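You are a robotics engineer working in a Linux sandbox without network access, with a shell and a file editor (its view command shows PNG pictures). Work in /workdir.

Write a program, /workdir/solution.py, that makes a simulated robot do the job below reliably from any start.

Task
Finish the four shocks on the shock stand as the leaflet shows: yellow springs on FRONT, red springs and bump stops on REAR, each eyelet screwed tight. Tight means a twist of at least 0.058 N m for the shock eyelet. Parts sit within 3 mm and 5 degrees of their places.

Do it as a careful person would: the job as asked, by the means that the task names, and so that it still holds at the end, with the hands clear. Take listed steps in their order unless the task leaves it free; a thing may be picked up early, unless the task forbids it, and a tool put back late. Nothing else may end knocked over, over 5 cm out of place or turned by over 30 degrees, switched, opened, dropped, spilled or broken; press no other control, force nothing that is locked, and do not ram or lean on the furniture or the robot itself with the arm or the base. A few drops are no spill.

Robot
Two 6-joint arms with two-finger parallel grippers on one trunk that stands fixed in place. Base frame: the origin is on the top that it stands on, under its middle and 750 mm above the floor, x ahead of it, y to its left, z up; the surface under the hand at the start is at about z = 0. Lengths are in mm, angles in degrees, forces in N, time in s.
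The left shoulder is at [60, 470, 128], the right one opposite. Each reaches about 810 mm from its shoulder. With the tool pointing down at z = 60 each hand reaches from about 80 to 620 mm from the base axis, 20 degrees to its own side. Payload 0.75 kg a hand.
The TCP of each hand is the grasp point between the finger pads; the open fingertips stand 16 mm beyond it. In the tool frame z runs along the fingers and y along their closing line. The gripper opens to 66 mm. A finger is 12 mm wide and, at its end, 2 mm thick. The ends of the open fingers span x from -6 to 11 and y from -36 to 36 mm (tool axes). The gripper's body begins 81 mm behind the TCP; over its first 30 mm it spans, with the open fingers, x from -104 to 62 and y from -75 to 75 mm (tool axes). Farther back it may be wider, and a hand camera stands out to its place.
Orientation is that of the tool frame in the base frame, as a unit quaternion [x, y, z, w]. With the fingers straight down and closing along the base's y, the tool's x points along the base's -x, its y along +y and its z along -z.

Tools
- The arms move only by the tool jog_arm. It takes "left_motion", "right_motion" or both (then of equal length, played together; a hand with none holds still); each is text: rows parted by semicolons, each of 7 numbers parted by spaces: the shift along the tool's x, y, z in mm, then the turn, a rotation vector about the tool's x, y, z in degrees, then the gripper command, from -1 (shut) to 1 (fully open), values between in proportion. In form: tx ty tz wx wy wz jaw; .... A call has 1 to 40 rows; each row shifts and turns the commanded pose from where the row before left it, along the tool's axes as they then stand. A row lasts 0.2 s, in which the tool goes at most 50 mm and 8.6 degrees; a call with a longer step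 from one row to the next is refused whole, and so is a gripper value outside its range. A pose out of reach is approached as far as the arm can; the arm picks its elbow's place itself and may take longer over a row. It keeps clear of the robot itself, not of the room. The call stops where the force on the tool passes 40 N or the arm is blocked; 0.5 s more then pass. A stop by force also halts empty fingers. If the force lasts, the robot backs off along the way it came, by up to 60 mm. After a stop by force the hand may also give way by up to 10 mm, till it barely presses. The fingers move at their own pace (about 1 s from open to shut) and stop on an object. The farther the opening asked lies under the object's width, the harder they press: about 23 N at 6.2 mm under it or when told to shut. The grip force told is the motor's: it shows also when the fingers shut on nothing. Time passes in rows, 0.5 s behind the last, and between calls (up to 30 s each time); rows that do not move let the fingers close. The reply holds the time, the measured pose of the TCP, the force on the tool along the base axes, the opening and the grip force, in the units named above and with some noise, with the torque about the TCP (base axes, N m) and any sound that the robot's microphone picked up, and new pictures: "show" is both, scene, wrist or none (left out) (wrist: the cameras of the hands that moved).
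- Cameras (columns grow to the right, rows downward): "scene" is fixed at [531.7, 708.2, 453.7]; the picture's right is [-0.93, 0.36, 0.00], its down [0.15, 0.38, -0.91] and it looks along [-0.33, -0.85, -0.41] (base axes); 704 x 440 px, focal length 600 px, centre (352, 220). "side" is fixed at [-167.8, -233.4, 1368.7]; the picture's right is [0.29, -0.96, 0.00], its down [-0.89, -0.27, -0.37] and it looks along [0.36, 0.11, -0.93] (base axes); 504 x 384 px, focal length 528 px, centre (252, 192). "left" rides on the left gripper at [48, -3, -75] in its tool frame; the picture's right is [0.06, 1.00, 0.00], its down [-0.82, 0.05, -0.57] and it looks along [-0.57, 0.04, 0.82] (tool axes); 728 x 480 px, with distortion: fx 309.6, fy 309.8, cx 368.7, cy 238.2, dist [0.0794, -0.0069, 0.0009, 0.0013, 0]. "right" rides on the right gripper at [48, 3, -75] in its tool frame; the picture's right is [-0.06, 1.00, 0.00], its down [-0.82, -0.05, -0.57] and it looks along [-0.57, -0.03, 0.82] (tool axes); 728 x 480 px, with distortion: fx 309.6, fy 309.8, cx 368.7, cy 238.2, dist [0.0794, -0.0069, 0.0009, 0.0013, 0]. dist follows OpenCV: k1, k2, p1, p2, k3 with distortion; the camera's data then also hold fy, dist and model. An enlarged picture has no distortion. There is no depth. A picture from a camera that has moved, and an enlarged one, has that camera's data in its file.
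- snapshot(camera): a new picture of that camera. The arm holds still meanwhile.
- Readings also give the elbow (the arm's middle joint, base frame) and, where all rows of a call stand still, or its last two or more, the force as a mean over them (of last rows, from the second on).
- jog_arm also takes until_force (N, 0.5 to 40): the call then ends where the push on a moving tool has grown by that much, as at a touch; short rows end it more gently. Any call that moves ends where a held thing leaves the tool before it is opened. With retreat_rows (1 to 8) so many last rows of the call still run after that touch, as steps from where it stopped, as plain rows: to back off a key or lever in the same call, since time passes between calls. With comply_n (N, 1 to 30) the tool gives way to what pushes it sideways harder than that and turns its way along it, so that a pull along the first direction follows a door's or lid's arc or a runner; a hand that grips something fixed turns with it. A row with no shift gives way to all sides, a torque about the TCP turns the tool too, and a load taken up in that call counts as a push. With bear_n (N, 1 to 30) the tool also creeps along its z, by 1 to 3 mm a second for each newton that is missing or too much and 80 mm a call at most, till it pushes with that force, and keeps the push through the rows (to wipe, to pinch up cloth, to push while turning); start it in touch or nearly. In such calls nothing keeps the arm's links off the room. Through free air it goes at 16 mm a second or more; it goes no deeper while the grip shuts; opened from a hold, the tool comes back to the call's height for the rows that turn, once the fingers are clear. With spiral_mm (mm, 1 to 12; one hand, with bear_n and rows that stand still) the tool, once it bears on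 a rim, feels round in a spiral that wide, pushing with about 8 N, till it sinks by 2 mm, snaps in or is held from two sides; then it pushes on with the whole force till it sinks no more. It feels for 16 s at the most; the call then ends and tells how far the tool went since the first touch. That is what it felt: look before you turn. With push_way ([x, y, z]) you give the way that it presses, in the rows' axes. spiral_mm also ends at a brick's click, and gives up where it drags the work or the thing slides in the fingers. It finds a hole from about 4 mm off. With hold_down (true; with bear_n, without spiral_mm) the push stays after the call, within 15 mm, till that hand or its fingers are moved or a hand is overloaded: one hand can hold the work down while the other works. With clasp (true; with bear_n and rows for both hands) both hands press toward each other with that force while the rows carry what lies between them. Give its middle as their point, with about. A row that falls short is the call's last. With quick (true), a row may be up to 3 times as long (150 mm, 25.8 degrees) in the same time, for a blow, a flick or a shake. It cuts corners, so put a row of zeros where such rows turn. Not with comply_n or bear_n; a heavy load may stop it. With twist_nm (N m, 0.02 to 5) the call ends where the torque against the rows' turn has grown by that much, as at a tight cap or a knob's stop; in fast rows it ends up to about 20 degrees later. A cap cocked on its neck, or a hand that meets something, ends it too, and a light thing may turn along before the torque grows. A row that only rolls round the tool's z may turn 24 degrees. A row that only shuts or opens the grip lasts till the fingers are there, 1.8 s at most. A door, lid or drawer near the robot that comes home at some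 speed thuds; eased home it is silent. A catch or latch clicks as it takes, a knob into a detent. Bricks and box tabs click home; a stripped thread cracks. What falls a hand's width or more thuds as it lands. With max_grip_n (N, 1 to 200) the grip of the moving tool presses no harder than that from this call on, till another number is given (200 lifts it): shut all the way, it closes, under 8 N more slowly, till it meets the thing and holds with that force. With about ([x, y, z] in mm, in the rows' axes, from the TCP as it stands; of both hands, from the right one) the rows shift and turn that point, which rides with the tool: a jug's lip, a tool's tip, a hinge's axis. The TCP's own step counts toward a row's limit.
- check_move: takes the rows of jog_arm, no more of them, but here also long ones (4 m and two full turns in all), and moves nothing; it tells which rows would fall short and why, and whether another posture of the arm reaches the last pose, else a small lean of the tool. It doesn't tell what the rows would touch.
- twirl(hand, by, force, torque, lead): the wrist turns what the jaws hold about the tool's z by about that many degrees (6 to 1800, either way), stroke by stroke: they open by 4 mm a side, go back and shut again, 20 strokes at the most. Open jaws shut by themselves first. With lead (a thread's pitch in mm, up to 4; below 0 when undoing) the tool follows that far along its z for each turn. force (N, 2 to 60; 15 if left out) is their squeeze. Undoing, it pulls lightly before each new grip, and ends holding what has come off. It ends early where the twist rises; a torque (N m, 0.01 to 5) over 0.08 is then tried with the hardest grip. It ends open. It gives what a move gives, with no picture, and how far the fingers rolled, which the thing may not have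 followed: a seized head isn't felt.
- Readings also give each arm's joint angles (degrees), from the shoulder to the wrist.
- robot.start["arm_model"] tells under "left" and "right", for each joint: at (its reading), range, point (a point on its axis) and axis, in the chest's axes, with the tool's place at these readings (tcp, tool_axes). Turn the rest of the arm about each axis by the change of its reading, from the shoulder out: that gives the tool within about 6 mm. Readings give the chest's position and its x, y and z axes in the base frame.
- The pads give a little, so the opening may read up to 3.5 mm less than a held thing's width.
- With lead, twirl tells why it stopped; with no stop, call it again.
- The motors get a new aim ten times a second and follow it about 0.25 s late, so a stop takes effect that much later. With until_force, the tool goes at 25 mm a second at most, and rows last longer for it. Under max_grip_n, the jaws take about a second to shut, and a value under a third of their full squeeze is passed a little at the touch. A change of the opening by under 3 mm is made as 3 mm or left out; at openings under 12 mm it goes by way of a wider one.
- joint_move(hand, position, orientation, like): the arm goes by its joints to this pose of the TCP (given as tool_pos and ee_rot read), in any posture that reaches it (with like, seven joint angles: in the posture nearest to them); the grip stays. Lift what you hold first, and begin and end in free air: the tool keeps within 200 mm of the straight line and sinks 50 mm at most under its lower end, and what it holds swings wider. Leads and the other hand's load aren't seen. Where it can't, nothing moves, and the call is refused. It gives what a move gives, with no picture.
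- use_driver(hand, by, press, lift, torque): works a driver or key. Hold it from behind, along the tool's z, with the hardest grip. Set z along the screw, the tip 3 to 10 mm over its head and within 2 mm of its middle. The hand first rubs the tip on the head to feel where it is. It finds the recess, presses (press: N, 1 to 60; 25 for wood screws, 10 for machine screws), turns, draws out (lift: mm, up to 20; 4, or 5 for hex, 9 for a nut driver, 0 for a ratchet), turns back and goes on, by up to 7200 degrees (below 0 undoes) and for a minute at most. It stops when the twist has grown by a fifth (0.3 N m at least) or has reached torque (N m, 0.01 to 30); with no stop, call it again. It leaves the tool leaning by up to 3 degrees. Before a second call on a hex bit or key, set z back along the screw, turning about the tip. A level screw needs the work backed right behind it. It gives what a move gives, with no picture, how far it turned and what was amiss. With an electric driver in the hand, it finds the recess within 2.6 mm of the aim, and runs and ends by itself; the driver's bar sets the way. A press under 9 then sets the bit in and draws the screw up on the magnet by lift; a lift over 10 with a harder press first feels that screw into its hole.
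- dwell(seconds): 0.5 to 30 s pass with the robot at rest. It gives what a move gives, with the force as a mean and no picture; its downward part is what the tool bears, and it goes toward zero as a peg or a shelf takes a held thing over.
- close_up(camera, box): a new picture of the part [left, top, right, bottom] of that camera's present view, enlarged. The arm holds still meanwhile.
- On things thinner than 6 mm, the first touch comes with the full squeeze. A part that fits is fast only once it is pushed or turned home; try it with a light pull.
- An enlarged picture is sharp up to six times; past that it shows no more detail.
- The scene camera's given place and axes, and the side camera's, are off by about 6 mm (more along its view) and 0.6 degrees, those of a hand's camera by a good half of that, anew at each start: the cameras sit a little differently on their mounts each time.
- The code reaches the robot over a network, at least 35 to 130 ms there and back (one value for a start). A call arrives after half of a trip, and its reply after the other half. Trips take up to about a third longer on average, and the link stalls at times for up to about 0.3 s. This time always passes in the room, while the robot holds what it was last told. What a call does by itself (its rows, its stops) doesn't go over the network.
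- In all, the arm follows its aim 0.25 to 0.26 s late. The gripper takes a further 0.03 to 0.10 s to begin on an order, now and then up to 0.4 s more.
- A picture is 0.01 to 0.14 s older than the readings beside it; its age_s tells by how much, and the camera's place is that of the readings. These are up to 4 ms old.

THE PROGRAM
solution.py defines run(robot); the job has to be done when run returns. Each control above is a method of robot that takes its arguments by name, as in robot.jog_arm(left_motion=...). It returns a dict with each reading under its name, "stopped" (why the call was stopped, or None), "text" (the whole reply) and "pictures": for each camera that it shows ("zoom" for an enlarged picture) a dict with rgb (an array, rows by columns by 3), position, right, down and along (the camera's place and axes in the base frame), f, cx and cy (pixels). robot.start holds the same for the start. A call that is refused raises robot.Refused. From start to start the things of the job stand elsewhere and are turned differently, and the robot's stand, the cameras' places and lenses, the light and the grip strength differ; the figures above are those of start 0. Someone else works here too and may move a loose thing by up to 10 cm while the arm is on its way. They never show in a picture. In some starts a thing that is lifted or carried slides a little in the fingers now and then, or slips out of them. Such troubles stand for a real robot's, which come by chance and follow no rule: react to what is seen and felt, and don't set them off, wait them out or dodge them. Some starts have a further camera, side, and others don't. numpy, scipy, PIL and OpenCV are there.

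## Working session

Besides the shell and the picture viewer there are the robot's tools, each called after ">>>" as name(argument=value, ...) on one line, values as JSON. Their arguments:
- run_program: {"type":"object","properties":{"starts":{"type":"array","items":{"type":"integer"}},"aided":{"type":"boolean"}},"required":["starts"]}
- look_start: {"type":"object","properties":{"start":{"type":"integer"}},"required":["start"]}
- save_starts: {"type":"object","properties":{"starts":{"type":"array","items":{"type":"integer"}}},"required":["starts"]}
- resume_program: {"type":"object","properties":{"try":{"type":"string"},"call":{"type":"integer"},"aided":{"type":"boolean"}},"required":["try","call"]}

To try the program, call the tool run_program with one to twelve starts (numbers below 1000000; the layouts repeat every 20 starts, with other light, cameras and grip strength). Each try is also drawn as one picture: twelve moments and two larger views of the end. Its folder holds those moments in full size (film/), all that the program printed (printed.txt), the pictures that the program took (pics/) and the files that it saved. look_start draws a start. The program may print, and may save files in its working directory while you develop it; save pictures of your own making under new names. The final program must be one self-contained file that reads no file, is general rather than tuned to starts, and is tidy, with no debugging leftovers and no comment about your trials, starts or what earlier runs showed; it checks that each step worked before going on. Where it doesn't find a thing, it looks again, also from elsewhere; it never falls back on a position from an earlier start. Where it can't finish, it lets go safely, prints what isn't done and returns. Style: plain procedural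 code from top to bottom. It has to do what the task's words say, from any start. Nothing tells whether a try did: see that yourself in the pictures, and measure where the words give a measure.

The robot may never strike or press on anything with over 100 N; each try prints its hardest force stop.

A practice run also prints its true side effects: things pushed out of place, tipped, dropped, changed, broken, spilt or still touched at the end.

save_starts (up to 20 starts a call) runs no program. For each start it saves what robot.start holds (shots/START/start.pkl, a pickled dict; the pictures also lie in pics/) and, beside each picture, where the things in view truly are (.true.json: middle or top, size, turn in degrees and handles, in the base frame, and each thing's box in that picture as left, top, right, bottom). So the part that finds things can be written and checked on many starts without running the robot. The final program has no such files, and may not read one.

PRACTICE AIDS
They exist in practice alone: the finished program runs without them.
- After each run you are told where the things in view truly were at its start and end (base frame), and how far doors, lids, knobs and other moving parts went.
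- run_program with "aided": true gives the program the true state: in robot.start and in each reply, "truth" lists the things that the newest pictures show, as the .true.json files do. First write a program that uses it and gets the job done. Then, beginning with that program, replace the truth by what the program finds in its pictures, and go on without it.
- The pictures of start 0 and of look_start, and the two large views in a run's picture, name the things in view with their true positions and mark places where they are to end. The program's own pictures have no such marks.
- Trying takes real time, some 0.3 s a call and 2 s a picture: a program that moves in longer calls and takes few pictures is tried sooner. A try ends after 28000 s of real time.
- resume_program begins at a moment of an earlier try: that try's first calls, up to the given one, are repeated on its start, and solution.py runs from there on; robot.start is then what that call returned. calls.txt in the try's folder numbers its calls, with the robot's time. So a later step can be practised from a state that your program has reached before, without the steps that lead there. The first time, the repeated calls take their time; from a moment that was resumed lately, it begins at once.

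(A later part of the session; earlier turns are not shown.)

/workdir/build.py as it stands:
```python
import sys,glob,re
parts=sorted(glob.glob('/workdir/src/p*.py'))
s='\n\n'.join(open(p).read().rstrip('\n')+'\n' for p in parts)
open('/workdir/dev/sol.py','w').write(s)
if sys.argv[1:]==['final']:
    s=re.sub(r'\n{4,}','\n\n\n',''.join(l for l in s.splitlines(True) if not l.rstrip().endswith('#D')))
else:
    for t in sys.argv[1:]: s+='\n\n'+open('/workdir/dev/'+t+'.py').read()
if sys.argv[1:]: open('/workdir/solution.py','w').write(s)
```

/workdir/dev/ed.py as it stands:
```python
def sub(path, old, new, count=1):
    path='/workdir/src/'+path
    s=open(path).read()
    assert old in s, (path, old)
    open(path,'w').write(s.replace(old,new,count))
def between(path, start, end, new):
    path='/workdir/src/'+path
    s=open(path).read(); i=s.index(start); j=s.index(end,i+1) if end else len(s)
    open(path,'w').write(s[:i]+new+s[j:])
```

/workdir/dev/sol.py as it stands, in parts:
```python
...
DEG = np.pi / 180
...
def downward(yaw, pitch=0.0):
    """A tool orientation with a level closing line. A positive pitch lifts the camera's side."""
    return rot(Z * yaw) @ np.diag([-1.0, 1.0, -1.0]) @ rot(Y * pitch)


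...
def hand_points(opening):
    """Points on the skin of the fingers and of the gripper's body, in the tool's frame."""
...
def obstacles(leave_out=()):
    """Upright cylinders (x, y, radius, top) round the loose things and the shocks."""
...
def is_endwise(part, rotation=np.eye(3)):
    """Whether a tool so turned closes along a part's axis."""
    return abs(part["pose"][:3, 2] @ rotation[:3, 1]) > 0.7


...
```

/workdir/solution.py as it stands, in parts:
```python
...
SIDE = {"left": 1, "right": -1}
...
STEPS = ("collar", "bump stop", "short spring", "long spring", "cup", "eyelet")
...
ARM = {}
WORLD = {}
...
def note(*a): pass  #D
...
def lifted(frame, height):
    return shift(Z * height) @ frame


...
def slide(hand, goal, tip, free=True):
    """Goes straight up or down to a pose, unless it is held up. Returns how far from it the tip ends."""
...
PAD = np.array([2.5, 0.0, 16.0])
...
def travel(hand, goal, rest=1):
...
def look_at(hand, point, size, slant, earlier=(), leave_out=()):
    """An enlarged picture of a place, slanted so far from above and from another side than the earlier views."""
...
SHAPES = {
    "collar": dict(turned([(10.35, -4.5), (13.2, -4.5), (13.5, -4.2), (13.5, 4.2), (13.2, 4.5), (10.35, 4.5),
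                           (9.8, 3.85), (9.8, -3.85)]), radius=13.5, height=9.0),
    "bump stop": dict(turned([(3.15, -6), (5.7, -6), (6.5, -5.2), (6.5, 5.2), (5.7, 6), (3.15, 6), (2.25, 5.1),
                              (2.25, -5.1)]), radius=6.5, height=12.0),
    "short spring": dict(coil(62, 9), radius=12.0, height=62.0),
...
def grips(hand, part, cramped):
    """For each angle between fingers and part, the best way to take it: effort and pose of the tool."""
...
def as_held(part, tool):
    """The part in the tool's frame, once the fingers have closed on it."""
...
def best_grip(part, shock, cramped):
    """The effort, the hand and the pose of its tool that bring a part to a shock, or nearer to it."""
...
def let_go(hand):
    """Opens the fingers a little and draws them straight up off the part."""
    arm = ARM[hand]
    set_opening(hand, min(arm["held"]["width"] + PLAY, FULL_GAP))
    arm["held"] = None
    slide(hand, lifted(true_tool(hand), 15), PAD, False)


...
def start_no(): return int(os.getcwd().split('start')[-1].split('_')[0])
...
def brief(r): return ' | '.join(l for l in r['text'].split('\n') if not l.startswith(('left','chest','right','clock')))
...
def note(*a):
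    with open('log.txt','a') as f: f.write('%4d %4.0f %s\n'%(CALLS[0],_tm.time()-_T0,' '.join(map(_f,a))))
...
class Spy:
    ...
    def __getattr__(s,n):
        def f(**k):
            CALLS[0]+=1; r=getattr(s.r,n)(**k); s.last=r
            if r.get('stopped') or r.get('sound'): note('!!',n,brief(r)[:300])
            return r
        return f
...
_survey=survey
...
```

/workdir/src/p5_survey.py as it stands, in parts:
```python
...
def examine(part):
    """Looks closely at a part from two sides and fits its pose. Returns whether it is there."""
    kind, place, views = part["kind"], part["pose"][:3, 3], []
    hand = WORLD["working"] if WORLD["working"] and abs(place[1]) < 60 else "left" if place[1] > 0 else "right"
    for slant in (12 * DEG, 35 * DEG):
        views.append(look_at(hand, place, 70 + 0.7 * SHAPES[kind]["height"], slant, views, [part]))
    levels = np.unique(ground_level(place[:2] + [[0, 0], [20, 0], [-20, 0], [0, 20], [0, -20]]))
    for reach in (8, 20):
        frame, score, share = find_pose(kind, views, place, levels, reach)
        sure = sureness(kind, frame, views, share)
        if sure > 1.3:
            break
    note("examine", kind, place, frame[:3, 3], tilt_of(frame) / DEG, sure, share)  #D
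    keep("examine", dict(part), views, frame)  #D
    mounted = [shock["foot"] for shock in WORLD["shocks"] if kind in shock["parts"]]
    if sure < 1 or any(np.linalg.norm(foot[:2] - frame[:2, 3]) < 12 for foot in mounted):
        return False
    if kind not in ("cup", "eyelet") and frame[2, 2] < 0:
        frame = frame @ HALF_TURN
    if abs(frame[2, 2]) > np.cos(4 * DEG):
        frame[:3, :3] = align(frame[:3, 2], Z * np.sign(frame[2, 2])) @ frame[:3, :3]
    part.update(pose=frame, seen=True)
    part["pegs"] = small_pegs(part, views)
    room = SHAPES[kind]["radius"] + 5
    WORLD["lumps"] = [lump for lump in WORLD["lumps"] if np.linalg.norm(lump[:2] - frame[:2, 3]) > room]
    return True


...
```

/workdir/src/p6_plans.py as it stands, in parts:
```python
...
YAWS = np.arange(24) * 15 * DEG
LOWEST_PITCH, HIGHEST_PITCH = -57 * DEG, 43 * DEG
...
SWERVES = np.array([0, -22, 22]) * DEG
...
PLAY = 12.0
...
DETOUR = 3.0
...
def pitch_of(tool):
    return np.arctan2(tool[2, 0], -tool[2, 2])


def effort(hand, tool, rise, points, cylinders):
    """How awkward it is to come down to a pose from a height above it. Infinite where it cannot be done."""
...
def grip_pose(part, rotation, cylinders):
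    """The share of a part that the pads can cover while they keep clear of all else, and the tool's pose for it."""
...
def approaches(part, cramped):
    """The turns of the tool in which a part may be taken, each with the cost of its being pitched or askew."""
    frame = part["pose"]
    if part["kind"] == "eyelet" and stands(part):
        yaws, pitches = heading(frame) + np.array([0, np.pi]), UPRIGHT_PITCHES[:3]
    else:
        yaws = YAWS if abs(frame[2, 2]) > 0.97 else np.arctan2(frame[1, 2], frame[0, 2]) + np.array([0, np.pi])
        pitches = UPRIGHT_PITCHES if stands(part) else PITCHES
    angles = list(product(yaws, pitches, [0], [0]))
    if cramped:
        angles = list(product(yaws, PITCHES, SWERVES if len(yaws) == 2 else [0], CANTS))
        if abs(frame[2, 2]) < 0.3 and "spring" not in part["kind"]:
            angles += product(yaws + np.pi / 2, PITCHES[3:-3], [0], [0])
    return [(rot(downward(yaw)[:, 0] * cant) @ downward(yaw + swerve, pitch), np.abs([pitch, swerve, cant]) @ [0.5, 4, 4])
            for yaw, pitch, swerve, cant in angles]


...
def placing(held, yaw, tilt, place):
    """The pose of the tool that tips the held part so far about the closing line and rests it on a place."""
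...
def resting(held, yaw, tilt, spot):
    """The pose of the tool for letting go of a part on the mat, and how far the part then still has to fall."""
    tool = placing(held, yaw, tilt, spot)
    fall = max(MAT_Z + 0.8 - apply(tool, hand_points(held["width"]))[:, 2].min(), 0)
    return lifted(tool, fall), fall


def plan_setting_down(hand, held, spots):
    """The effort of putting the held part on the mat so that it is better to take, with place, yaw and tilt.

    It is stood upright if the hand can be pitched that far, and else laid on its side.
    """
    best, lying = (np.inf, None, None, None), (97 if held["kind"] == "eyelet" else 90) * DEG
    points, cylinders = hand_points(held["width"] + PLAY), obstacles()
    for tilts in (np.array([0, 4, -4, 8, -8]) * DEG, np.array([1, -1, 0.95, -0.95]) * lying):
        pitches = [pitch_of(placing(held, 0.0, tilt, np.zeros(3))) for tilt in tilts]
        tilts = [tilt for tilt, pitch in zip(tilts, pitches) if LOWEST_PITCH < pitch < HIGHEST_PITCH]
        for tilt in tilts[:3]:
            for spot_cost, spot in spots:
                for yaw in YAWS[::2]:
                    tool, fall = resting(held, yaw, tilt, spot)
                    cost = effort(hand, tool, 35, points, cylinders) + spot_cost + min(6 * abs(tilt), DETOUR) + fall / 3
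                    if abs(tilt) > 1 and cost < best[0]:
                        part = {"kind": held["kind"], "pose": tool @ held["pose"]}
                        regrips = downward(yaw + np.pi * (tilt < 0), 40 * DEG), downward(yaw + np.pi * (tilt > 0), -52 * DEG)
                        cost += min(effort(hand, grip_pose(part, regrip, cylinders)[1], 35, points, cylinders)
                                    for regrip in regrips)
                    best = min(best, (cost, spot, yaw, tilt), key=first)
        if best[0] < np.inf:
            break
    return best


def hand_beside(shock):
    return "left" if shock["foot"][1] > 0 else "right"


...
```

```bash
cd /workdir && cat > /tmp/p6.py <<'E'
import sys; sys.path.insert(0,'/workdir/dev')
from ed import *
f='p6_plans.py'
sub(f,'PITCHES[3:-3], [0], [0])','PITCHES[3:-3], SWERVES / 2, [0])')
between(f,'def plan_setting_down(','def hand_beside(','''def regrip_effort(hand, part, yaw, points, cylinders):
    """The effort of taking a part that was laid down with the fingers pitched far enough to turn it up."""
    turns = downward(yaw, 40 * DEG), downward(yaw + np.pi, -52 * DEG)
    return min(effort(hand, grip_pose(part, turn, cylinders)[1], 35, points, cylinders) for turn in turns)


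def plan_setting_down(hand, held, spots):
    """The effort of putting the held part on the mat so that it is better to take, with place, yaw and tilt.

    It is stood upright if the hand can be pitched that far, else laid on its side, and else left upside down.
    """
    best, lying = (np.inf, None, None, None), 97 if held["kind"] == "eyelet" else 90
    points, cylinders = hand_points(held["width"] + PLAY), obstacles()
    for degrees, extra in (([0, 4, -4, 8, -8], 0), ([lying, -lying, lying - 4.5, 4.5 - lying], 0), ([180], 3 * DETOUR)):
        tilts = [tilt for tilt in np.array(degrees) * DEG
                 if LOWEST_PITCH < pitch_of(placing(held, 0.0, tilt, np.zeros(3))) < HIGHEST_PITCH]
        for tilt, (spot_cost, spot), yaw in product(tilts[:3], spots, YAWS[::2]):
            tool, fall = resting(held, yaw, tilt, spot)
            cost = effort(hand, tool, 35, points, cylinders) + spot_cost + min(6 * abs(tilt), DETOUR) + extra + fall / 3
            if abs(tilt) > 1 and cost < best[0]:
                part = {"kind": held["kind"], "pose": tool @ held["pose"]}
                cost += regrip_effort(hand, part, yaw + np.pi * (tilt < 0), points, cylinders)
            best = min(best, (cost, spot, yaw, tilt), key=first)
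        if best[0] < np.inf:
            break
    return best


''')
E
python3 /tmp/p6.py && python3 build.py && (timeout 570 python3 dev/t25.py $(seq 20 29) > /tmp/a.txt 2>&1 &) ; timeout 570 python3 dev/t25.py $(seq 30 39) > /tmp/b.txt 2>&1; sleep 30; cat /tmp/a.txt /tmp/b.txt | sed -E 's/\([0-9-]+,[0-9-]+ /(/g' | cut -c1-330
```

```text
20 20s 
21 24s eye r-20>M3.1/3; eye[97] l38>S2.7(t4 p-56) l0>M0.8/2
22 19s cup[42] r9>M1.9/0
23 20s 
24 44s col[39] l-18>S2.7(t8 p-49) l0>M1.4/2; eye[98] r0>S5.2(t-97 p1) r38>S2.5(t4 p-55) r-10>M1.0/3; eye r-20>M3.1/3
25 49s col[44] r18>M1.9/8; cup[179] r34>S7.0(t90 p-56) r38>S1.6(t0 p-52) r0>M1.4/4; cup[67] l9>S1.9(t4 p-55) l-10>M1.7/4; eye[97] l38>S2.5(t4 p-56) l-10>M1.0/2
26 28s col[47] r-9>S2.2(t4 p-53) r0>M1.6/12; eye[98] r38>S2.7(t4 p-56) r0>M0.9/3
27 22s col[40] r9>M1.9/8; col[43] l9>M1.6/8; cup[66] r9>S2.1(t4 p-53) r0>M1.4/4
28 24s col[51] r0>S2.7(t0 p-51) r-10>M1.9/16
29 25s eye r-20>M3.2/3
30 21s eye r-20>M2.7/3
31 40s eye r-20>M2.9/3; eye[97] l9>S5.1(t-97 p10) l38>S2.6(t4 p-55) l-10>M0.8/2
32 22s cup[41] l9>M1.9/0; eye[97] r38>S2.8(t4 p-56) r-20>M0.9/3
33 47s col[47] r9>M4.3/8; cup[66] l9>S2.0(t4 p-54) l0>M1.4/4; eye[97] r0>S5.0(t97 p-1) r38>S2.5(t4 p-55) r-10>M1.0/3; eye r-20>M2.7/3
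34 45s cup[179] l34>S6.5(t90 p-56) l38>S1.6(t0 p-52) l0>M1.4/4; eye[97] r42>S3.1(t0 p-56) l-10>M1.2/3
35 28s cup[90] l0>S5.0(t-86 p5) l38>S1.5(t0 p-48) l0>M1.5/4; eye[97] l34>S2.9(t8 p-56) l-10>M0.8/2
36 33s col[41] r9>M1.6/8; cup[179] r34>S6.2(t90 p-56) r38>S1.5(t0 p-52) r-10>M1.7/4
37 23s eye r-20>M3.0/3
38 31s col[56] r0>S2.3(t4 p-52) r-10>M1.9/14; eye[97] l38>S2.6(t4 p-55) l0>M0.8/2
39 57s eye[97] l0>S5.2(t-97 p0) l38>S2.5(t4 p-55) l-10>M1.0/2
```

```bash
cd /workdir && cat > /tmp/p7.py <<'E'
import sys; sys.path.insert(0,'/workdir/dev')
from ed import *
sub('p5_survey.py','''    for slant in (12 * DEG, 35 * DEG):
        views.append(look_at(hand, place, 70 + 0.7 * SHAPES[kind]["height"], slant, views, [part]))
''','''    try:
        for slant in (12 * DEG, 35 * DEG):
            views.append(look_at(hand, place, 70 + 0.7 * SHAPES[kind]["height"], slant, views, [part]))
    except Trouble as trouble:
        print("Mishap: %s." % trouble)
        note("TROUBLE", trouble)  #D
        return False
''')
E
python3 /tmp/p7.py
cat > dev/r6.py <<'E'
# start <100 plain; 100-199 plants; 200-299 drops + forced odd grips; 300-399 drops
N=start_no(); _rng=np.random.default_rng(N)
DROPS={k:int(_rng.integers(1,3)) for k in STEPS if 200<=N<400 and _rng.random()<(0.9 if 'spring' in k or k=='eyelet' or N<300 else 0.6)}
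ARMED=[None]; IDLE=[0]; ODD=set()
_pick=pick
def pick(hand,part,grip):
    _pick(hand,part,grip); k=part['kind']; IDLE[0]=0
    if k in DROPS:
        DROPS[k]-=1
        if DROPS[k]==0: ARMED[0]=hand
class Dropper(Spy):
    def jog_arm(s,**k):
        h=ARMED[0]
        if h and h+'_motion' in k and k[h+'_motion'].count(';')>5:
            ARMED[0]=None; rows=[r.split() for r in k[h+'_motion'].split(';')]
            n=int(_rng.integers(1,min(len(rows)-3,33) if _rng.random()<0.65 else min(len(rows)-3,7))); jaw='%.3f'%(2*(ARM[h]['gap']+8)/66-1)
            rows=rows[:n]+[r[:6]+[jaw] for r in rows[n:n+3]]+[['0']*6+[jaw]]*3+[['0']*6+['-1']]
            CALLS[0]+=1; r=dict(s.r.jog_arm(**{h+'_motion':';'.join(' '.join(r) for r in rows)}))
            note('!! DROP',ARM[h]['held']['kind'],n,np.array(r[h+'_tool_pos']),brief(r)[:200])
            r['stopped']='practice drop'; return r
        return Spy.__getattr__(s,'jog_arm')(**k)
def survey():
    IDLE[0]+=1
    if IDLE[0]>4: raise RuntimeError('too many surveys')
    note('SURVEY'); _survey()
_choose=choose_grip; _approaches=approaches
def choose_grip(part,shock):
    global approaches
    if 200<=N<300 and abs(part['pose'][2,2])<0.3 and part['kind'] not in ODD and part['kind'] not in('cup','collar'):
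        ODD.add(part['kind'])
        approaches=lambda p,c:[(r,k) for r,k in _approaches(p,True) if (abs(r[2,1])>0.55 if 'spring' in p['kind'] else is_endwise(p,r))]
        cost,hand,tool=best_grip(part,shock,True); approaches=_approaches
        note('ODD grip',part['kind'],hand,cost)
        if hand: return hand,tool
    return _choose(part,shock)
def plant(kind,spot):
    spot=np.array(spot,float); hand='left' if spot[1]>0 else 'right'
    part=max([p for p in WORLD['parts'] if p['kind']==kind],key=lambda p:p['pose'][1,3]*SIDE[hand])
    if not examine(part): return note('NOPLANT')
    G=[g for g in grips(part,False) if g[1]==hand]; best=(np.inf,)
    G+=[g for g in grips(part,True) if g[1]==hand and abs(g[2][2,1])<0.01] if abs(spot[1])>300 else []
    for c,_,grip in G:
        held=as_held(part,grip); pts,cyl=hand_points(held['width']+PLAY),obstacles([part]); t=np.pi*(part['pose'][2,2]<-0.5)
        best=min([best]+[(c+effort(hand,placing(held,y,t,spot),35,pts,cyl),grip,y,t) for y in YAWS],key=first)
    if best[0]==np.inf: return note('NOPLANT',kind,spot)
    _,grip,yaw,t=best; pick(hand,part,grip); held=ARM[hand]['held']
    goal=placing(held,yaw,t,spot+Z*2); travel(hand,lifted(goal,15),rest=3); slide(hand,goal,PAD); let_go(hand)
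    note('PLANTED',kind,spot); WORLD['lost'].append((kind,spot+[70,0,0]))
_begin=begin
def begin():
    _begin()
    if 100<=N<200:
        s=1 if N%2 else -1
        plant('cup',[140,-110*s,0]); plant('cup',[130,100*s,0]); plant('collar',[154,-364*s,0]); plant('collar',[150,160*s,0])
_run=run
def run(robot):
    note('drops',DROPS)
    try: _run(Dropper(robot))
    except Exception: note(traceback.format_exc()); print(traceback.format_exc(-3))
    note('END')
E
python3 build.py hooks r6 && python3 -m py_compile solution.py
```

```text
(no output)
```

>>> run_program(starts=[62,71,79,103,110,208,217,203,300,311])

```text
start 62: the program ran to its end; ended at 1897 s after 982 calls; force stops 0; side effects: none; picture: runs/040_start62/film.png
truly, at the start (base frame, mm): preload collar middle [212.0, 250.0, 5.0], turned -68.0 degrees; short spring middle [430.0, 143.0, 47.0], turned -90.0 degrees; spring cup middle [282.0, -174.0, 22.0], turned -98.0 degrees; preload collar middle [434.0, -425.0, 5.0], turned 14.0 degrees; short spring middle [417.0, -253.0, 47.0], turned 87.0 degrees; spring cup middle [323.0, -290.0, 22.0], turned 38.0 degrees; preload collar middle [171.0, 147.0, 5.0], turned 130.0 degrees; long spring middle [430.0, 85.0, 54.0], turned -90.0 degrees; spring cup middle [480.0, 36.0, 22.0], turned 87.0 degrees; bump stop middle [430.0, 201.0, 22.0], turned -90.0 degrees; preload collar middle [242.0, -266.0, 21.0], turned -172.0 degrees; long spring middle [430.0, -293.0, 54.0], turned -90.0 degrees; spring cup middle [501.0, -353.0, 10.0], turned 19.0 degrees; bump stop middle [430.0, -351.0, 22.0], turned -90.0 degrees; shock eyelet middle [270.0, 201.0, 30.0], turned -90.0 degrees; shock eyelet middle [270.0, -351.0, 30.0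], turned -90.0 degrees
truly, at the end (base frame, mm): preload collar middle [351.0, 9.0, 50.0], turned 140.0 degrees; short spring middle [350.0, 9.0, 86.0], turned -91.0 degrees; spring cup middle [351.0, -47.0, 120.0], turned -112.0 degrees; preload collar middle [351.0, -159.0, 50.0], turned -137.0 degrees; short spring middle [351.0, -47.0, 86.0], turned 146.0 degrees; spring cup middle [351.0, -102.0, 134.0], turned -37.0 degrees; preload collar middle [351.0, -47.0, 50.0], turned -77.0 degrees; long spring middle [351.0, -102.0, 93.0], turned -61.0 degrees; spring cup middle [350.0, 9.0, 120.0], turned 100.0 degrees; bump stop middle [351.0, -103.0, 108.0], turned -52.0 degrees; preload collar middle [351.0, -102.0, 50.0], turned -175.0 degrees; long spring middle [351.0, -158.0, 93.0], turned -76.0 degrees; spring cup middle [351.0, -159.0, 134.0], turned 136.0 degrees; bump stop middle [351.0, -158.0, 108.0], turned -68.0 degrees; shock eyelet middle [351.0, -47.0, 140.0], turned -89.0 degrees; shock eyelet middle [351.0, -159.0, 154.0], turned 93.0 degrees
Mishap: the cup is no longer where it was.
The eyelet of the outer REAR shock is tight at 0.15 N m.
The eyelet of the inner REAR shock is tight at 0.17 N m.
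The eyelet of the inner FRONT shock is tight at 0.14 N m.
The eyelet of the outer FRONT shock is tight at 0.15 N m.
All four shocks are finished.

start 71: the program ran to its end; ended at 1669 s after 916 calls; force stops 0; side effects: none; picture: runs/040_start71/film.png
truly, at the start (base frame, mm): preload collar middle [178.0, 149.0, 5.0], turned -10.0 degrees; short spring middle [430.0, 243.0, 47.0], turned -90.0 degrees; spring cup middle [449.0, -80.0, 22.0], turned 12.0 degrees; preload collar middle [371.0, -318.0, 5.0], turned -56.0 degrees; short spring middle [430.0, -160.0, 47.0], turned -21.0 degrees; spring cup middle [222.0, -259.0, 22.0], turned -80.0 degrees; preload collar middle [171.0, 235.0, 5.0], turned -37.0 degrees; long spring middle [430.0, 185.0, 54.0], turned -90.0 degrees; spring cup middle [414.0, 49.0, 22.0], turned 139.0 degrees; bump stop middle [430.0, 301.0, 22.0], turned -90.0 degrees; preload collar middle [518.0, -299.0, 5.0], turned -63.0 degrees; long spring middle [435.0, -214.0, 54.0], turned 96.0 degrees; spring cup middle [255.0, -135.0, 22.0], turned -179.0 degrees; bump stop middle [430.0, -251.0, 22.0], turned -90.0 degrees; shock eyelet middle [261.0, 318.0, 21.0], turned 160.0 degrees; shock eyelet middle [270.0, -251.0, 30.0], turned -90.0 degrees
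truly, at the end (base frame, mm): preload collar middle [351.0, 52.0, 50.0], turned 108.0 degrees; short spring middle [350.0, 109.0, 86.0], turned -61.0 degrees; spring cup middle [351.0, 52.0, 120.0], turned -35.0 degrees; preload collar middle [350.0, -59.0, 50.0], turned 77.0 degrees; short spring middle [351.0, 53.0, 86.0], turned 80.0 degrees; spring cup middle [351.0, -59.0, 134.0], turned -36.0 degrees; preload collar middle [350.0, 108.0, 50.0], turned -9.0 degrees; long spring middle [350.0, -4.0, 93.0], turned -136.0 degrees; spring cup middle [350.0, 109.0, 120.0], turned -133.0 degrees; bump stop middle [351.0, -3.0, 108.0], turned -80.0 degrees; preload collar middle [351.0, -3.0, 50.0], turned -4.0 degrees; long spring middle [351.0, -59.0, 93.0], turned 126.0 degrees; spring cup middle [351.0, -3.0, 134.0], turned 149.0 degrees; bump stop middle [351.0, -59.0, 108.0], turned -96.0 degrees; shock eyelet middle [351.0, 109.0, 140.0], turned -88.0 degrees; shock eyelet middle [351.0, -59.0, 154.0], turned -89.0 degrees
The eyelet of the outer REAR shock is tight at 0.15 N m.
The eyelet of the inner REAR shock is tight at 0.11 N m.
The eyelet of the inner FRONT shock is tight at 0.14 N m.
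The eyelet of the outer FRONT shock is tight at 0.15 N m.
All four shocks are finished.

start 79: the program ran to its end; ended at 1924 s after 1013 calls; force stops 0; side effects: none; picture: runs/040_start79/film.png
truly, at the start (base frame, mm): preload collar middle [366.0, 95.0, 21.0], turned -41.0 degrees; short spring middle [430.0, 143.0, 47.0], turned -90.0 degrees; spring cup middle [447.0, -168.0, 22.0], turned 16.0 degrees; preload collar middle [529.0, -334.0, 5.0], turned -120.0 degrees; short spring middle [430.0, -235.0, 47.0], turned -90.0 degrees; spring cup middle [332.0, -429.0, 6.0], turned -13.0 degrees; preload collar middle [476.0, 10.0, 21.0], turned -118.0 degrees; long spring middle [430.0, 85.0, 54.0], turned -90.0 degrees; spring cup middle [334.0, 265.0, 6.0], turned 118.0 degrees; bump stop middle [430.0, 201.0, 22.0], turned -90.0 degrees; preload collar middle [267.0, -418.0, 5.0], turned -83.0 degrees; long spring middle [430.0, -293.0, 54.0], turned -90.0 degrees; spring cup middle [478.0, -331.0, 22.0], turned -164.0 degrees; bump stop middle [412.0, -346.0, 22.0], turned 122.0 degrees; shock eyelet middle [266.0, 221.0, 21.0], turned 173.0 degrees; shock eyelet middle [270.0, -351.0, 30.0], turned -90.0 degrees
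truly, at the end (base frame, mm): preload collar middle [351.0, 10.0, 50.0], turned -55.0 degrees; short spring middle [351.0, 9.0, 86.0], turned -107.0 degrees; spring cup middle [350.0, -47.0, 120.0], turned 60.0 degrees; preload collar middle [350.0, -102.0, 50.0], turned 30.0 degrees; short spring middle [350.0, -47.0, 86.0], turned -46.0 degrees; spring cup middle [351.0, -158.0, 134.0], turned 120.0 degrees; preload collar middle [350.0, -46.0, 50.0], turned -180.0 degrees; long spring middle [351.0, -102.0, 93.0], turned -61.0 degrees; spring cup middle [351.0, 10.0, 120.0], turned -32.0 degrees; bump stop middle [351.0, -102.0, 108.0], turned -35.0 degrees; preload collar middle [351.0, -158.0, 50.0], turned 61.0 degrees; long spring middle [351.0, -158.0, 93.0], turned -76.0 degrees; spring cup middle [351.0, -102.0, 134.0], turned -102.0 degrees; bump stop middle [351.0, -158.0, 108.0], turned -155.0 degrees; shock eyelet middle [351.0, 10.0, 140.0], turned -89.0 degrees; shock eyelet middle [350.0, -158.0, 154.0], turned 71.0 degrees
The eyelet of the outer REAR shock is tight at 0.12 N m.
The eyelet of the inner REAR shock is tight at 0.15 N m.
Mishap: the eyelet is no longer where it was.
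The eyelet of the inner FRONT shock is tight at 0.17 N m.
The eyelet of the outer FRONT shock is tight at 0.16 N m.
All four shocks are finished.

start 103: the program ran to its end; ended at 2095 s after 1036 calls; force stops 0; side effects: none; picture: runs/040_start103/film.png
truly, at the start (base frame, mm): preload collar middle [301.0, 266.0, 21.0], turned 169.0 degrees; short spring middle [430.0, 243.0, 47.0], turned -90.0 degrees; spring cup middle [197.0, 260.0, 6.0], turned 13.0 degrees; preload collar middle [250.0, -188.0, 21.0], turned 78.0 degrees; short spring middle [430.0, -135.0, 47.0], turned -90.0 degrees; spring cup middle [391.0, -320.0, 6.0], turned -54.0 degrees; preload collar middle [260.0, 51.0, 21.0], turned -153.0 degrees; long spring middle [430.0, 185.0, 54.0], turned -90.0 degrees; spring cup middle [251.0, 255.0, 22.0], turned 140.0 degrees; bump stop middle [414.0, 282.0, 22.0], turned -108.0 degrees; preload collar middle [343.0, -311.0, 5.0], turned 25.0 degrees; long spring middle [430.0, -193.0, 54.0], turned -90.0 degrees; spring cup middle [223.0, -298.0, 6.0], turned -152.0 degrees; shock eyelet middle [270.0, 301.0, 30.0], turned -90.0 degrees; shock eyelet middle [270.0, -251.0, 30.0], turned -90.0 degrees; shock eyelet middle [350.0, 301.0, 30.0], turned -90.0 degrees
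truly, at the end (base frame, mm): preload collar middle [351.0, 109.0, 50.0], turned 47.0 degrees; short spring middle [351.0, 108.0, 86.0], turned -76.0 degrees; spring cup middle [350.0, 53.0, 120.0], turned 115.0 degrees; preload collar middle [350.0, -59.0, 50.0], turned 76.0 degrees; short spring middle [350.0, 53.0, 86.0], turned -93.0 degrees; spring cup middle [350.0, -3.0, 134.0], turned 124.0 degrees; preload collar middle [350.0, -3.0, 50.0], turned -75.0 degrees; long spring middle [350.0, -3.0, 93.0], turned -135.0 degrees; spring cup middle [351.0, 108.0, 120.0], turned -177.0 degrees; bump stop middle [350.0, -3.0, 108.0], turned -65.0 degrees; preload collar middle [351.0, 53.0, 50.0], turned -95.0 degrees; long spring middle [351.0, -59.0, 93.0], turned -76.0 degrees; spring cup middle [350.0, -59.0, 134.0], turned 175.0 degrees; bump stop middle [350.0, -59.0, 108.0], turned -55.0 degrees; shock eyelet middle [350.0, 53.0, 140.0], turned -88.0 degrees; shock eyelet middle [350.0, -59.0, 154.0], turned -104.0 degrees
The eyelet of the outer REAR shock is tight at 0.14 N m.
The eyelet of the inner REAR shock is tight at 0.13 N m.
The eyelet of the inner FRONT shock is tight at 0.13 N m.
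The eyelet of the outer FRONT shock is tight at 0.12 N m.
All four shocks are finished.

start 110: the program ran to its end; ended at 1745 s after 913 calls; force stops 0; side effects: none; picture: runs/040_start110/film.png
truly, at the start (base frame, mm): preload collar middle [182.0, -75.0, 5.0], turned 124.0 degrees; short spring middle [430.0, 243.0, 47.0], turned -90.0 degrees; spring cup middle [197.0, -7.0, 6.0], turned -21.0 degrees; preload collar middle [346.0, -300.0, 5.0], turned -59.0 degrees; short spring middle [430.0, -135.0, 47.0], turned -90.0 degrees; spring cup middle [176.0, -159.0, 6.0], turned -31.0 degrees; preload collar middle [266.0, -43.0, 21.0], turned 92.0 degrees; long spring middle [430.0, 185.0, 54.0], turned -90.0 degrees; spring cup middle [232.0, 138.0, 22.0], turned 107.0 degrees; bump stop middle [430.0, 301.0, 22.0], turned -90.0 degrees; preload collar middle [279.0, -131.0, 21.0], turned -154.0 degrees; long spring middle [430.0, -193.0, 54.0], turned -90.0 degrees; spring cup middle [485.0, -254.0, 22.0], turned -163.0 degrees; bump stop middle [429.0, -269.0, 22.0], turned -115.0 degrees; shock eyelet middle [270.0, 301.0, 30.0], turned -90.0 degrees; shock eyelet middle [270.0, -251.0, 30.0], turned -90.0 degrees
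truly, at the end (base frame, mm): preload collar middle [350.0, 53.0, 50.0], turned -103.0 degrees; short spring middle [351.0, 108.0, 86.0], turned -106.0 degrees; spring cup middle [350.0, 52.0, 120.0], turned -83.0 degrees; preload collar middle [350.0, -59.0, 50.0], turned -89.0 degrees; short spring middle [350.0, 52.0, 86.0], turned -91.0 degrees; spring cup middle [350.0, -3.0, 134.0], turned -154.0 degrees; preload collar middle [350.0, 109.0, 50.0], turned -163.0 degrees; long spring middle [350.0, -4.0, 93.0], turned -121.0 degrees; spring cup middle [351.0, 109.0, 120.0], turned 71.0 degrees; bump stop middle [351.0, -3.0, 108.0], turned -79.0 degrees; preload collar middle [350.0, -4.0, 50.0], turned 175.0 degrees; long spring middle [351.0, -59.0, 93.0], turned -76.0 degrees; spring cup middle [351.0, -59.0, 134.0], turned -134.0 degrees; bump stop middle [350.0, -59.0, 108.0], turned -143.0 degrees; shock eyelet middle [350.0, 109.0, 140.0], turned -87.0 degrees; shock eyelet middle [350.0, -59.0, 154.0], turned -89.0 degrees
Mishap: the cup is no longer where it was.
The eyelet of the outer REAR shock is tight at 0.15 N m.
The eyelet of the inner REAR shock is tight at 0.15 N m.
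The eyelet of the inner FRONT shock is tight at 0.11 N m.
The eyelet of the outer FRONT shock is tight at 0.16 N m.
All four shocks are finished.

start 208: the program ran to its end; ended at 2790 s after 1365 calls; force stops 0; side effects: none; picture: runs/040_start208/film.png
truly, at the start (base frame, mm): preload collar middle [180.0, 263.0, 5.0], turned -38.0 degrees; short spring middle [426.0, 266.0, 47.0], turned 61.0 degrees; spring cup middle [418.0, 34.0, 22.0], turned -77.0 degrees; preload collar middle [234.0, -342.0, 5.0], turned 155.0 degrees; short spring middle [430.0, -135.0, 47.0], turned -90.0 degrees; spring cup middle [470.0, -279.0, 22.0], turned -117.0 degrees; preload collar middle [425.0, 93.0, 21.0], turned 4.0 degrees; long spring middle [430.0, 185.0, 54.0], turned -90.0 degrees; spring cup middle [479.0, 177.0, 22.0], turned -109.0 degrees; bump stop middle [430.0, 301.0, 22.0], turned -90.0 degrees; preload collar middle [202.0, -113.0, 13.0], turned -90.0 degrees; long spring middle [430.0, -193.0, 54.0], turned -90.0 degrees; spring cup middle [314.0, -323.0, 6.0], turned -98.0 degrees; bump stop middle [430.0, -251.0, 22.0], turned -90.0 degrees; shock eyelet middle [270.0, 301.0, 30.0], turned -90.0 degrees; shock eyelet middle [270.0, -251.0, 30.0], turned -90.0 degrees
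truly, at the end (base frame, mm): preload collar middle [350.0, 109.0, 50.0], turned 80.0 degrees; short spring middle [351.0, 53.0, 86.0], turned 31.0 degrees; spring cup middle [350.0, -4.0, 134.0], turned -34.0 degrees; preload collar middle [350.0, -59.0, 50.0], turned -43.0 degrees; short spring middle [351.0, 108.0, 86.0], turned 85.0 degrees; spring cup middle [350.0, 108.0, 120.0], turned -118.0 degrees; preload collar middle [350.0, 53.0, 50.0], turned -89.0 degrees; long spring middle [350.0, -4.0, 93.0], turned -136.0 degrees; spring cup middle [350.0, 53.0, 120.0], turned -110.0 degrees; bump stop middle [350.0, -3.0, 108.0], turned 52.0 degrees; preload collar middle [350.0, -3.0, 50.0], turned 91.0 degrees; long spring middle [349.0, -59.0, 93.0], turned -76.0 degrees; spring cup middle [350.0, -59.0, 134.0], turned 53.0 degrees; bump stop middle [350.0, -59.0, 108.0], turned -52.0 degrees; shock eyelet middle [350.0, 53.0, 140.0], turned -89.0 degrees; shock eyelet middle [350.0, -59.0, 154.0], turned -90.0 degrees
Mishap: the left arm was stopped: practice drop.
Mishap: the fingers did not get down round the bump stop.
Mishap: the right arm was stopped: practice drop.
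Mishap: the right arm was stopped: practice drop.
The eyelet of the outer REAR shock is tight at 0.11 N m.
The eyelet of the inner REAR shock is tight at 0.11 N m.
The eyelet of the inner FRONT shock is tight at 0.14 N m.
The eyelet of the outer FRONT shock is tight at 0.13 N m.
All four shocks are finished.

start 217: the program ran to its end; ended at 1273 s after 520 calls; force stops 0; side effects: shock collar on the floor; picture: runs/040_start217/film.png
truly, at the start (base frame, mm): preload collar middle [287.0, 27.0, 21.0], turned -161.0 degrees; short spring middle [430.0, 243.0, 47.0], turned -90.0 degrees; spring cup middle [413.0, 27.0, 22.0], turned 48.0 degrees; preload collar middle [190.0, -143.0, 5.0], turned -34.0 degrees; short spring middle [430.0, -135.0, 47.0], turned -90.0 degrees; spring cup middle [175.0, -240.0, 6.0], turned -73.0 degrees; long spring middle [430.0, 185.0, 54.0], turned -90.0 degrees; spring cup middle [278.0, 119.0, 22.0], turned -59.0 degrees; bump stop middle [430.0, 301.0, 22.0], turned -90.0 degrees; preload collar middle [476.0, -300.0, 5.0], turned 102.0 degrees; long spring middle [430.0, -193.0, 54.0], turned -90.0 degrees; spring cup middle [234.0, -333.0, 6.0], turned -139.0 degrees; shock eyelet middle [270.0, 301.0, 30.0], turned -90.0 degrees; shock eyelet middle [270.0, -251.0, 30.0], turned -90.0 degrees; shock eyelet middle [350.0, 301.0, 30.0], turned -90.0 degrees; shock eyelet middle [367.0, -251.0, 21.0], turned -126.0 degrees
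truly, at the end (base frame, mm): preload collar middle [350.0, -3.0, 51.0], turned -45.0 degrees; short spring middle [430.0, 243.0, 47.0], turned -90.0 degrees; spring cup middle [413.0, 27.0, 22.0], turned 48.0 degrees; preload collar middle [-347.0, 40.0, -745.0], turned 168.0 degrees; short spring middle [430.0, -135.0, 47.0], turned -90.0 degrees; spring cup middle [175.0, -240.0, 6.0], turned -73.0 degrees; preload collar middle [350.0, 53.0, 51.0], turned 88.0 degrees; long spring middle [430.0, 185.0, 54.0], turned -90.0 degrees; spring cup middle [278.0, 119.0, 22.0], turned -59.0 degrees; bump stop middle [430.0, 301.0, 22.0], turned -90.0 degrees; preload collar middle [350.0, -59.0, 51.0], turned 60.0 degrees; long spring middle [430.0, -193.0, 54.0], turned -90.0 degrees; spring cup middle [234.0, -333.0, 6.0], turned -139.0 degrees; bump stop middle [428.0, -265.0, 22.0], turned -7.0 degrees; shock eyelet middle [270.0, 301.0, 30.0], turned -90.0 degrees; shock eyelet middle [270.0, -251.0, 30.0], turned -90.0 degrees
Mishap: the right arm was stopped: practice drop.
Mishap: the collar is no longer where it was.
Traceback (most recent call last):
  File "solution.py", line 1891, in bring_part
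    part = find_part(kind)
  File "solution.py", line 1432, in find_part
    survey()
    ~~~~~~^^
  File "solution.py", line 2167, in survey
    if IDLE[0]>4: raise RuntimeError('too many surveys')
                  ^^^^^^^^^^^^^^^^^^^^^^^^^^^^^^^^^^^^^^
RuntimeError: too many surveys

start 203: the program ran to its end; ended at 2859 s after 1415 calls; force stops 0; side effects: none; picture: runs/040_start203/film.png
truly, at the start (base frame, mm): preload collar middle [301.0, 266.0, 21.0], turned 169.0 degrees; short spring middle [430.0, 243.0, 47.0], turned -90.0 degrees; spring cup middle [197.0, 260.0, 6.0], turned 13.0 degrees; preload collar middle [250.0, -188.0, 21.0], turned 78.0 degrees; short spring middle [430.0, -135.0, 47.0], turned -90.0 degrees; spring cup middle [391.0, -320.0, 6.0], turned -54.0 degrees; preload collar middle [260.0, 51.0, 21.0], turned -153.0 degrees; long spring middle [430.0, 185.0, 54.0], turned -90.0 degrees; spring cup middle [251.0, 255.0, 22.0], turned 140.0 degrees; bump stop middle [414.0, 282.0, 22.0], turned -108.0 degrees; preload collar middle [343.0, -311.0, 5.0], turned 25.0 degrees; long spring middle [430.0, -193.0, 54.0], turned -90.0 degrees; spring cup middle [223.0, -298.0, 6.0], turned -152.0 degrees; bump stop middle [430.0, -251.0, 22.0], turned -90.0 degrees; shock eyelet middle [270.0, 301.0, 30.0], turned -90.0 degrees; shock eyelet middle [270.0, -251.0, 30.0], turned -90.0 degrees
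truly, at the end (base frame, mm): preload collar middle [350.0, 53.0, 50.0], turned 122.0 degrees; short spring middle [351.0, 109.0, 86.0], turned 125.0 degrees; spring cup middle [350.0, 53.0, 120.0], turned -34.0 degrees; preload collar middle [351.0, 109.0, 50.0], turned 62.0 degrees; short spring middle [350.0, 54.0, 86.0], turned -91.0 degrees; spring cup middle [350.0, -59.0, 134.0], turned 80.0 degrees; preload collar middle [350.0, -3.0, 50.0], turned -77.0 degrees; long spring middle [349.0, -59.0, 93.0], turned -62.0 degrees; spring cup middle [350.0, -3.0, 134.0], turned 5.0 degrees; bump stop middle [350.0, -59.0, 108.0], turned -77.0 degrees; preload collar middle [350.0, -59.0, 50.0], turned -171.0 degrees; long spring middle [350.0, -3.0, 93.0], turned 99.0 degrees; spring cup middle [351.0, 109.0, 120.0], turned -34.0 degrees; bump stop middle [350.0, -3.0, 108.0], turned -101.0 degrees; shock eyelet middle [350.0, -3.0, 154.0], turned -88.0 degrees; shock eyelet middle [350.0, 109.0, 140.0], turned 91.0 degrees
Mishap: the right arm was stopped: practice drop.
Mishap: the right arm was stopped: practice drop.
Mishap: the left arm was stopped: practice drop.
Mishap: the fingers did not get down round the short spring.
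Mishap: the right arm was stopped: practice drop.
Mishap: the right arm was stopped: practice drop.
Mishap: the right arm was stopped: practice drop.
The eyelet of the outer REAR shock is tight at 0.19 N m.
The eyelet of the inner REAR shock is tight at 0.17 N m.
The eyelet of the inner FRONT shock is tight at 0.15 N m.
The eyelet of the outer FRONT shock is tight at 0.13 N m.
All four shocks are finished.

start 300: the program ran to its end; ended at 2977 s after 1431 calls; force stops 0; side effects: none; picture: runs/040_start300/film.png
truly, at the start (base frame, mm): preload collar middle [323.0, 152.0, 21.0], turned -65.0 degrees; short spring middle [430.0, 143.0, 47.0], turned -90.0 degrees; spring cup middle [465.0, 4.0, 22.0], turned -97.0 degrees; preload collar middle [512.0, -398.0, 5.0], turned 167.0 degrees; short spring middle [437.0, -215.0, 47.0], turned -131.0 degrees; spring cup middle [379.0, -405.0, 6.0], turned 147.0 degrees; preload collar middle [384.0, 96.0, 21.0], turned -44.0 degrees; long spring middle [430.0, 85.0, 54.0], turned -90.0 degrees; spring cup middle [213.0, 78.0, 22.0], turned -136.0 degrees; bump stop middle [448.0, 203.0, 22.0], turned -176.0 degrees; preload collar middle [176.0, -328.0, 5.0], turned -117.0 degrees; long spring middle [430.0, -293.0, 54.0], turned -90.0 degrees; spring cup middle [343.0, -254.0, 22.0], turned 84.0 degrees; bump stop middle [430.0, -351.0, 22.0], turned -90.0 degrees; shock eyelet middle [270.0, 201.0, 30.0], turned -90.0 degrees; shock eyelet middle [270.0, -351.0, 30.0], turned -90.0 degrees
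truly, at the end (base frame, mm): preload collar middle [351.0, 10.0, 50.0], turned -17.0 degrees; short spring middle [351.0, -47.0, 86.0], turned -76.0 degrees; spring cup middle [351.0, -103.0, 134.0], turned -69.0 degrees; preload collar middle [351.0, -159.0, 50.0], turned -90.0 degrees; short spring middle [351.0, 9.0, 86.0], turned 59.0 degrees; spring cup middle [351.0, -158.0, 134.0], turned -78.0 degrees; preload collar middle [350.0, -46.0, 50.0], turned -30.0 degrees; long spring middle [351.0, -103.0, 93.0], turned 2.0 degrees; spring cup middle [351.0, -46.0, 120.0], turned -77.0 degrees; bump stop middle [351.0, -102.0, 108.0], turned -9.0 degrees; preload collar middle [350.0, -102.0, 50.0], turned -43.0 degrees; long spring middle [351.0, -158.0, 93.0], turned -76.0 degrees; spring cup middle [351.0, 10.0, 120.0], turned 89.0 degrees; bump stop middle [351.0, -158.0, 108.0], turned -72.0 degrees; shock eyelet middle [351.0, -102.0, 154.0], turned 89.0 degrees; shock eyelet middle [351.0, 10.0, 140.0], turned 93.0 degrees
Mishap: the left arm was stopped: practice drop.
Mishap: the right arm was stopped: practice drop.
Mishap: the left arm was stopped: stopped in row 9 (left hand): the held thing left the tool; the commanded pose is now the measured one.
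Mishap: the right arm was stopped: practice drop.
Mishap: the right arm was stopped: practice drop.
Mishap: the right arm was stopped: practice drop.
The eyelet of the outer REAR shock is tight at 0.12 N m.
The eyelet of the inner REAR shock is tight at 0.12 N m.
The eyelet of the inner FRONT shock is tight at 0.13 N m.
The eyelet of the outer FRONT shock is tight at 0.16 N m.
All four shocks are finished.

start 311: the program ran to its end; ended at 2419 s after 1246 calls; force stops 0; side effects: none; picture: runs/040_start311/film.png
truly, at the start (base frame, mm): preload collar middle [178.0, 149.0, 5.0], turned -10.0 degrees; short spring middle [430.0, 243.0, 47.0], turned -90.0 degrees; spring cup middle [449.0, -80.0, 22.0], turned 12.0 degrees; preload collar middle [371.0, -318.0, 5.0], turned -56.0 degrees; short spring middle [430.0, -160.0, 47.0], turned -21.0 degrees; spring cup middle [222.0, -259.0, 22.0], turned -80.0 degrees; preload collar middle [171.0, 235.0, 5.0], turned -37.0 degrees; long spring middle [430.0, 185.0, 54.0], turned -90.0 degrees; spring cup middle [414.0, 49.0, 22.0], turned 139.0 degrees; bump stop middle [430.0, 301.0, 22.0], turned -90.0 degrees; preload collar middle [518.0, -299.0, 5.0], turned -63.0 degrees; long spring middle [435.0, -214.0, 54.0], turned 96.0 degrees; spring cup middle [255.0, -135.0, 22.0], turned -179.0 degrees; bump stop middle [430.0, -251.0, 22.0], turned -90.0 degrees; shock eyelet middle [261.0, 318.0, 21.0], turned 160.0 degrees; shock eyelet middle [270.0, -251.0, 30.0], turned -90.0 degrees
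truly, at the end (base frame, mm): preload collar middle [351.0, 53.0, 50.0], turned 108.0 degrees; short spring middle [351.0, 109.0, 86.0], turned -60.0 degrees; spring cup middle [351.0, 53.0, 120.0], turned -14.0 degrees; preload collar middle [351.0, -3.0, 50.0], turned 127.0 degrees; short spring middle [351.0, 53.0, 86.0], turned 103.0 degrees; spring cup middle [351.0, -59.0, 134.0], turned -37.0 degrees; preload collar middle [350.0, 109.0, 50.0], turned -23.0 degrees; long spring middle [350.0, -59.0, 93.0], turned -61.0 degrees; spring cup middle [351.0, 109.0, 120.0], turned -132.0 degrees; bump stop middle [351.0, -3.0, 108.0], turned -58.0 degrees; preload collar middle [351.0, -59.0, 50.0], turned 48.0 degrees; long spring middle [351.0, -3.0, 93.0], turned 146.0 degrees; spring cup middle [351.0, -3.0, 134.0], turned 150.0 degrees; bump stop middle [351.0, -59.0, 108.0], turned -98.0 degrees; shock eyelet middle [351.0, 53.0, 140.0], turned -89.0 degrees; shock eyelet middle [351.0, -59.0, 154.0], turned -88.0 degrees
Mishap: the right arm was stopped: practice drop.
Mishap: the collar is no longer where it was.
Mishap: the left arm was stopped: practice drop.
Mishap: the right arm was stopped: practice drop.
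The eyelet of the outer REAR shock is tight at 0.15 N m.
Mishap: the right arm was stopped: practice drop.
The eyelet of the inner REAR shock is tight at 0.11 N m.
The eyelet of the inner FRONT shock is tight at 0.12 N m.
The eyelet of the outer FRONT shock is tight at 0.11 N m.
All four shocks are finished.
```

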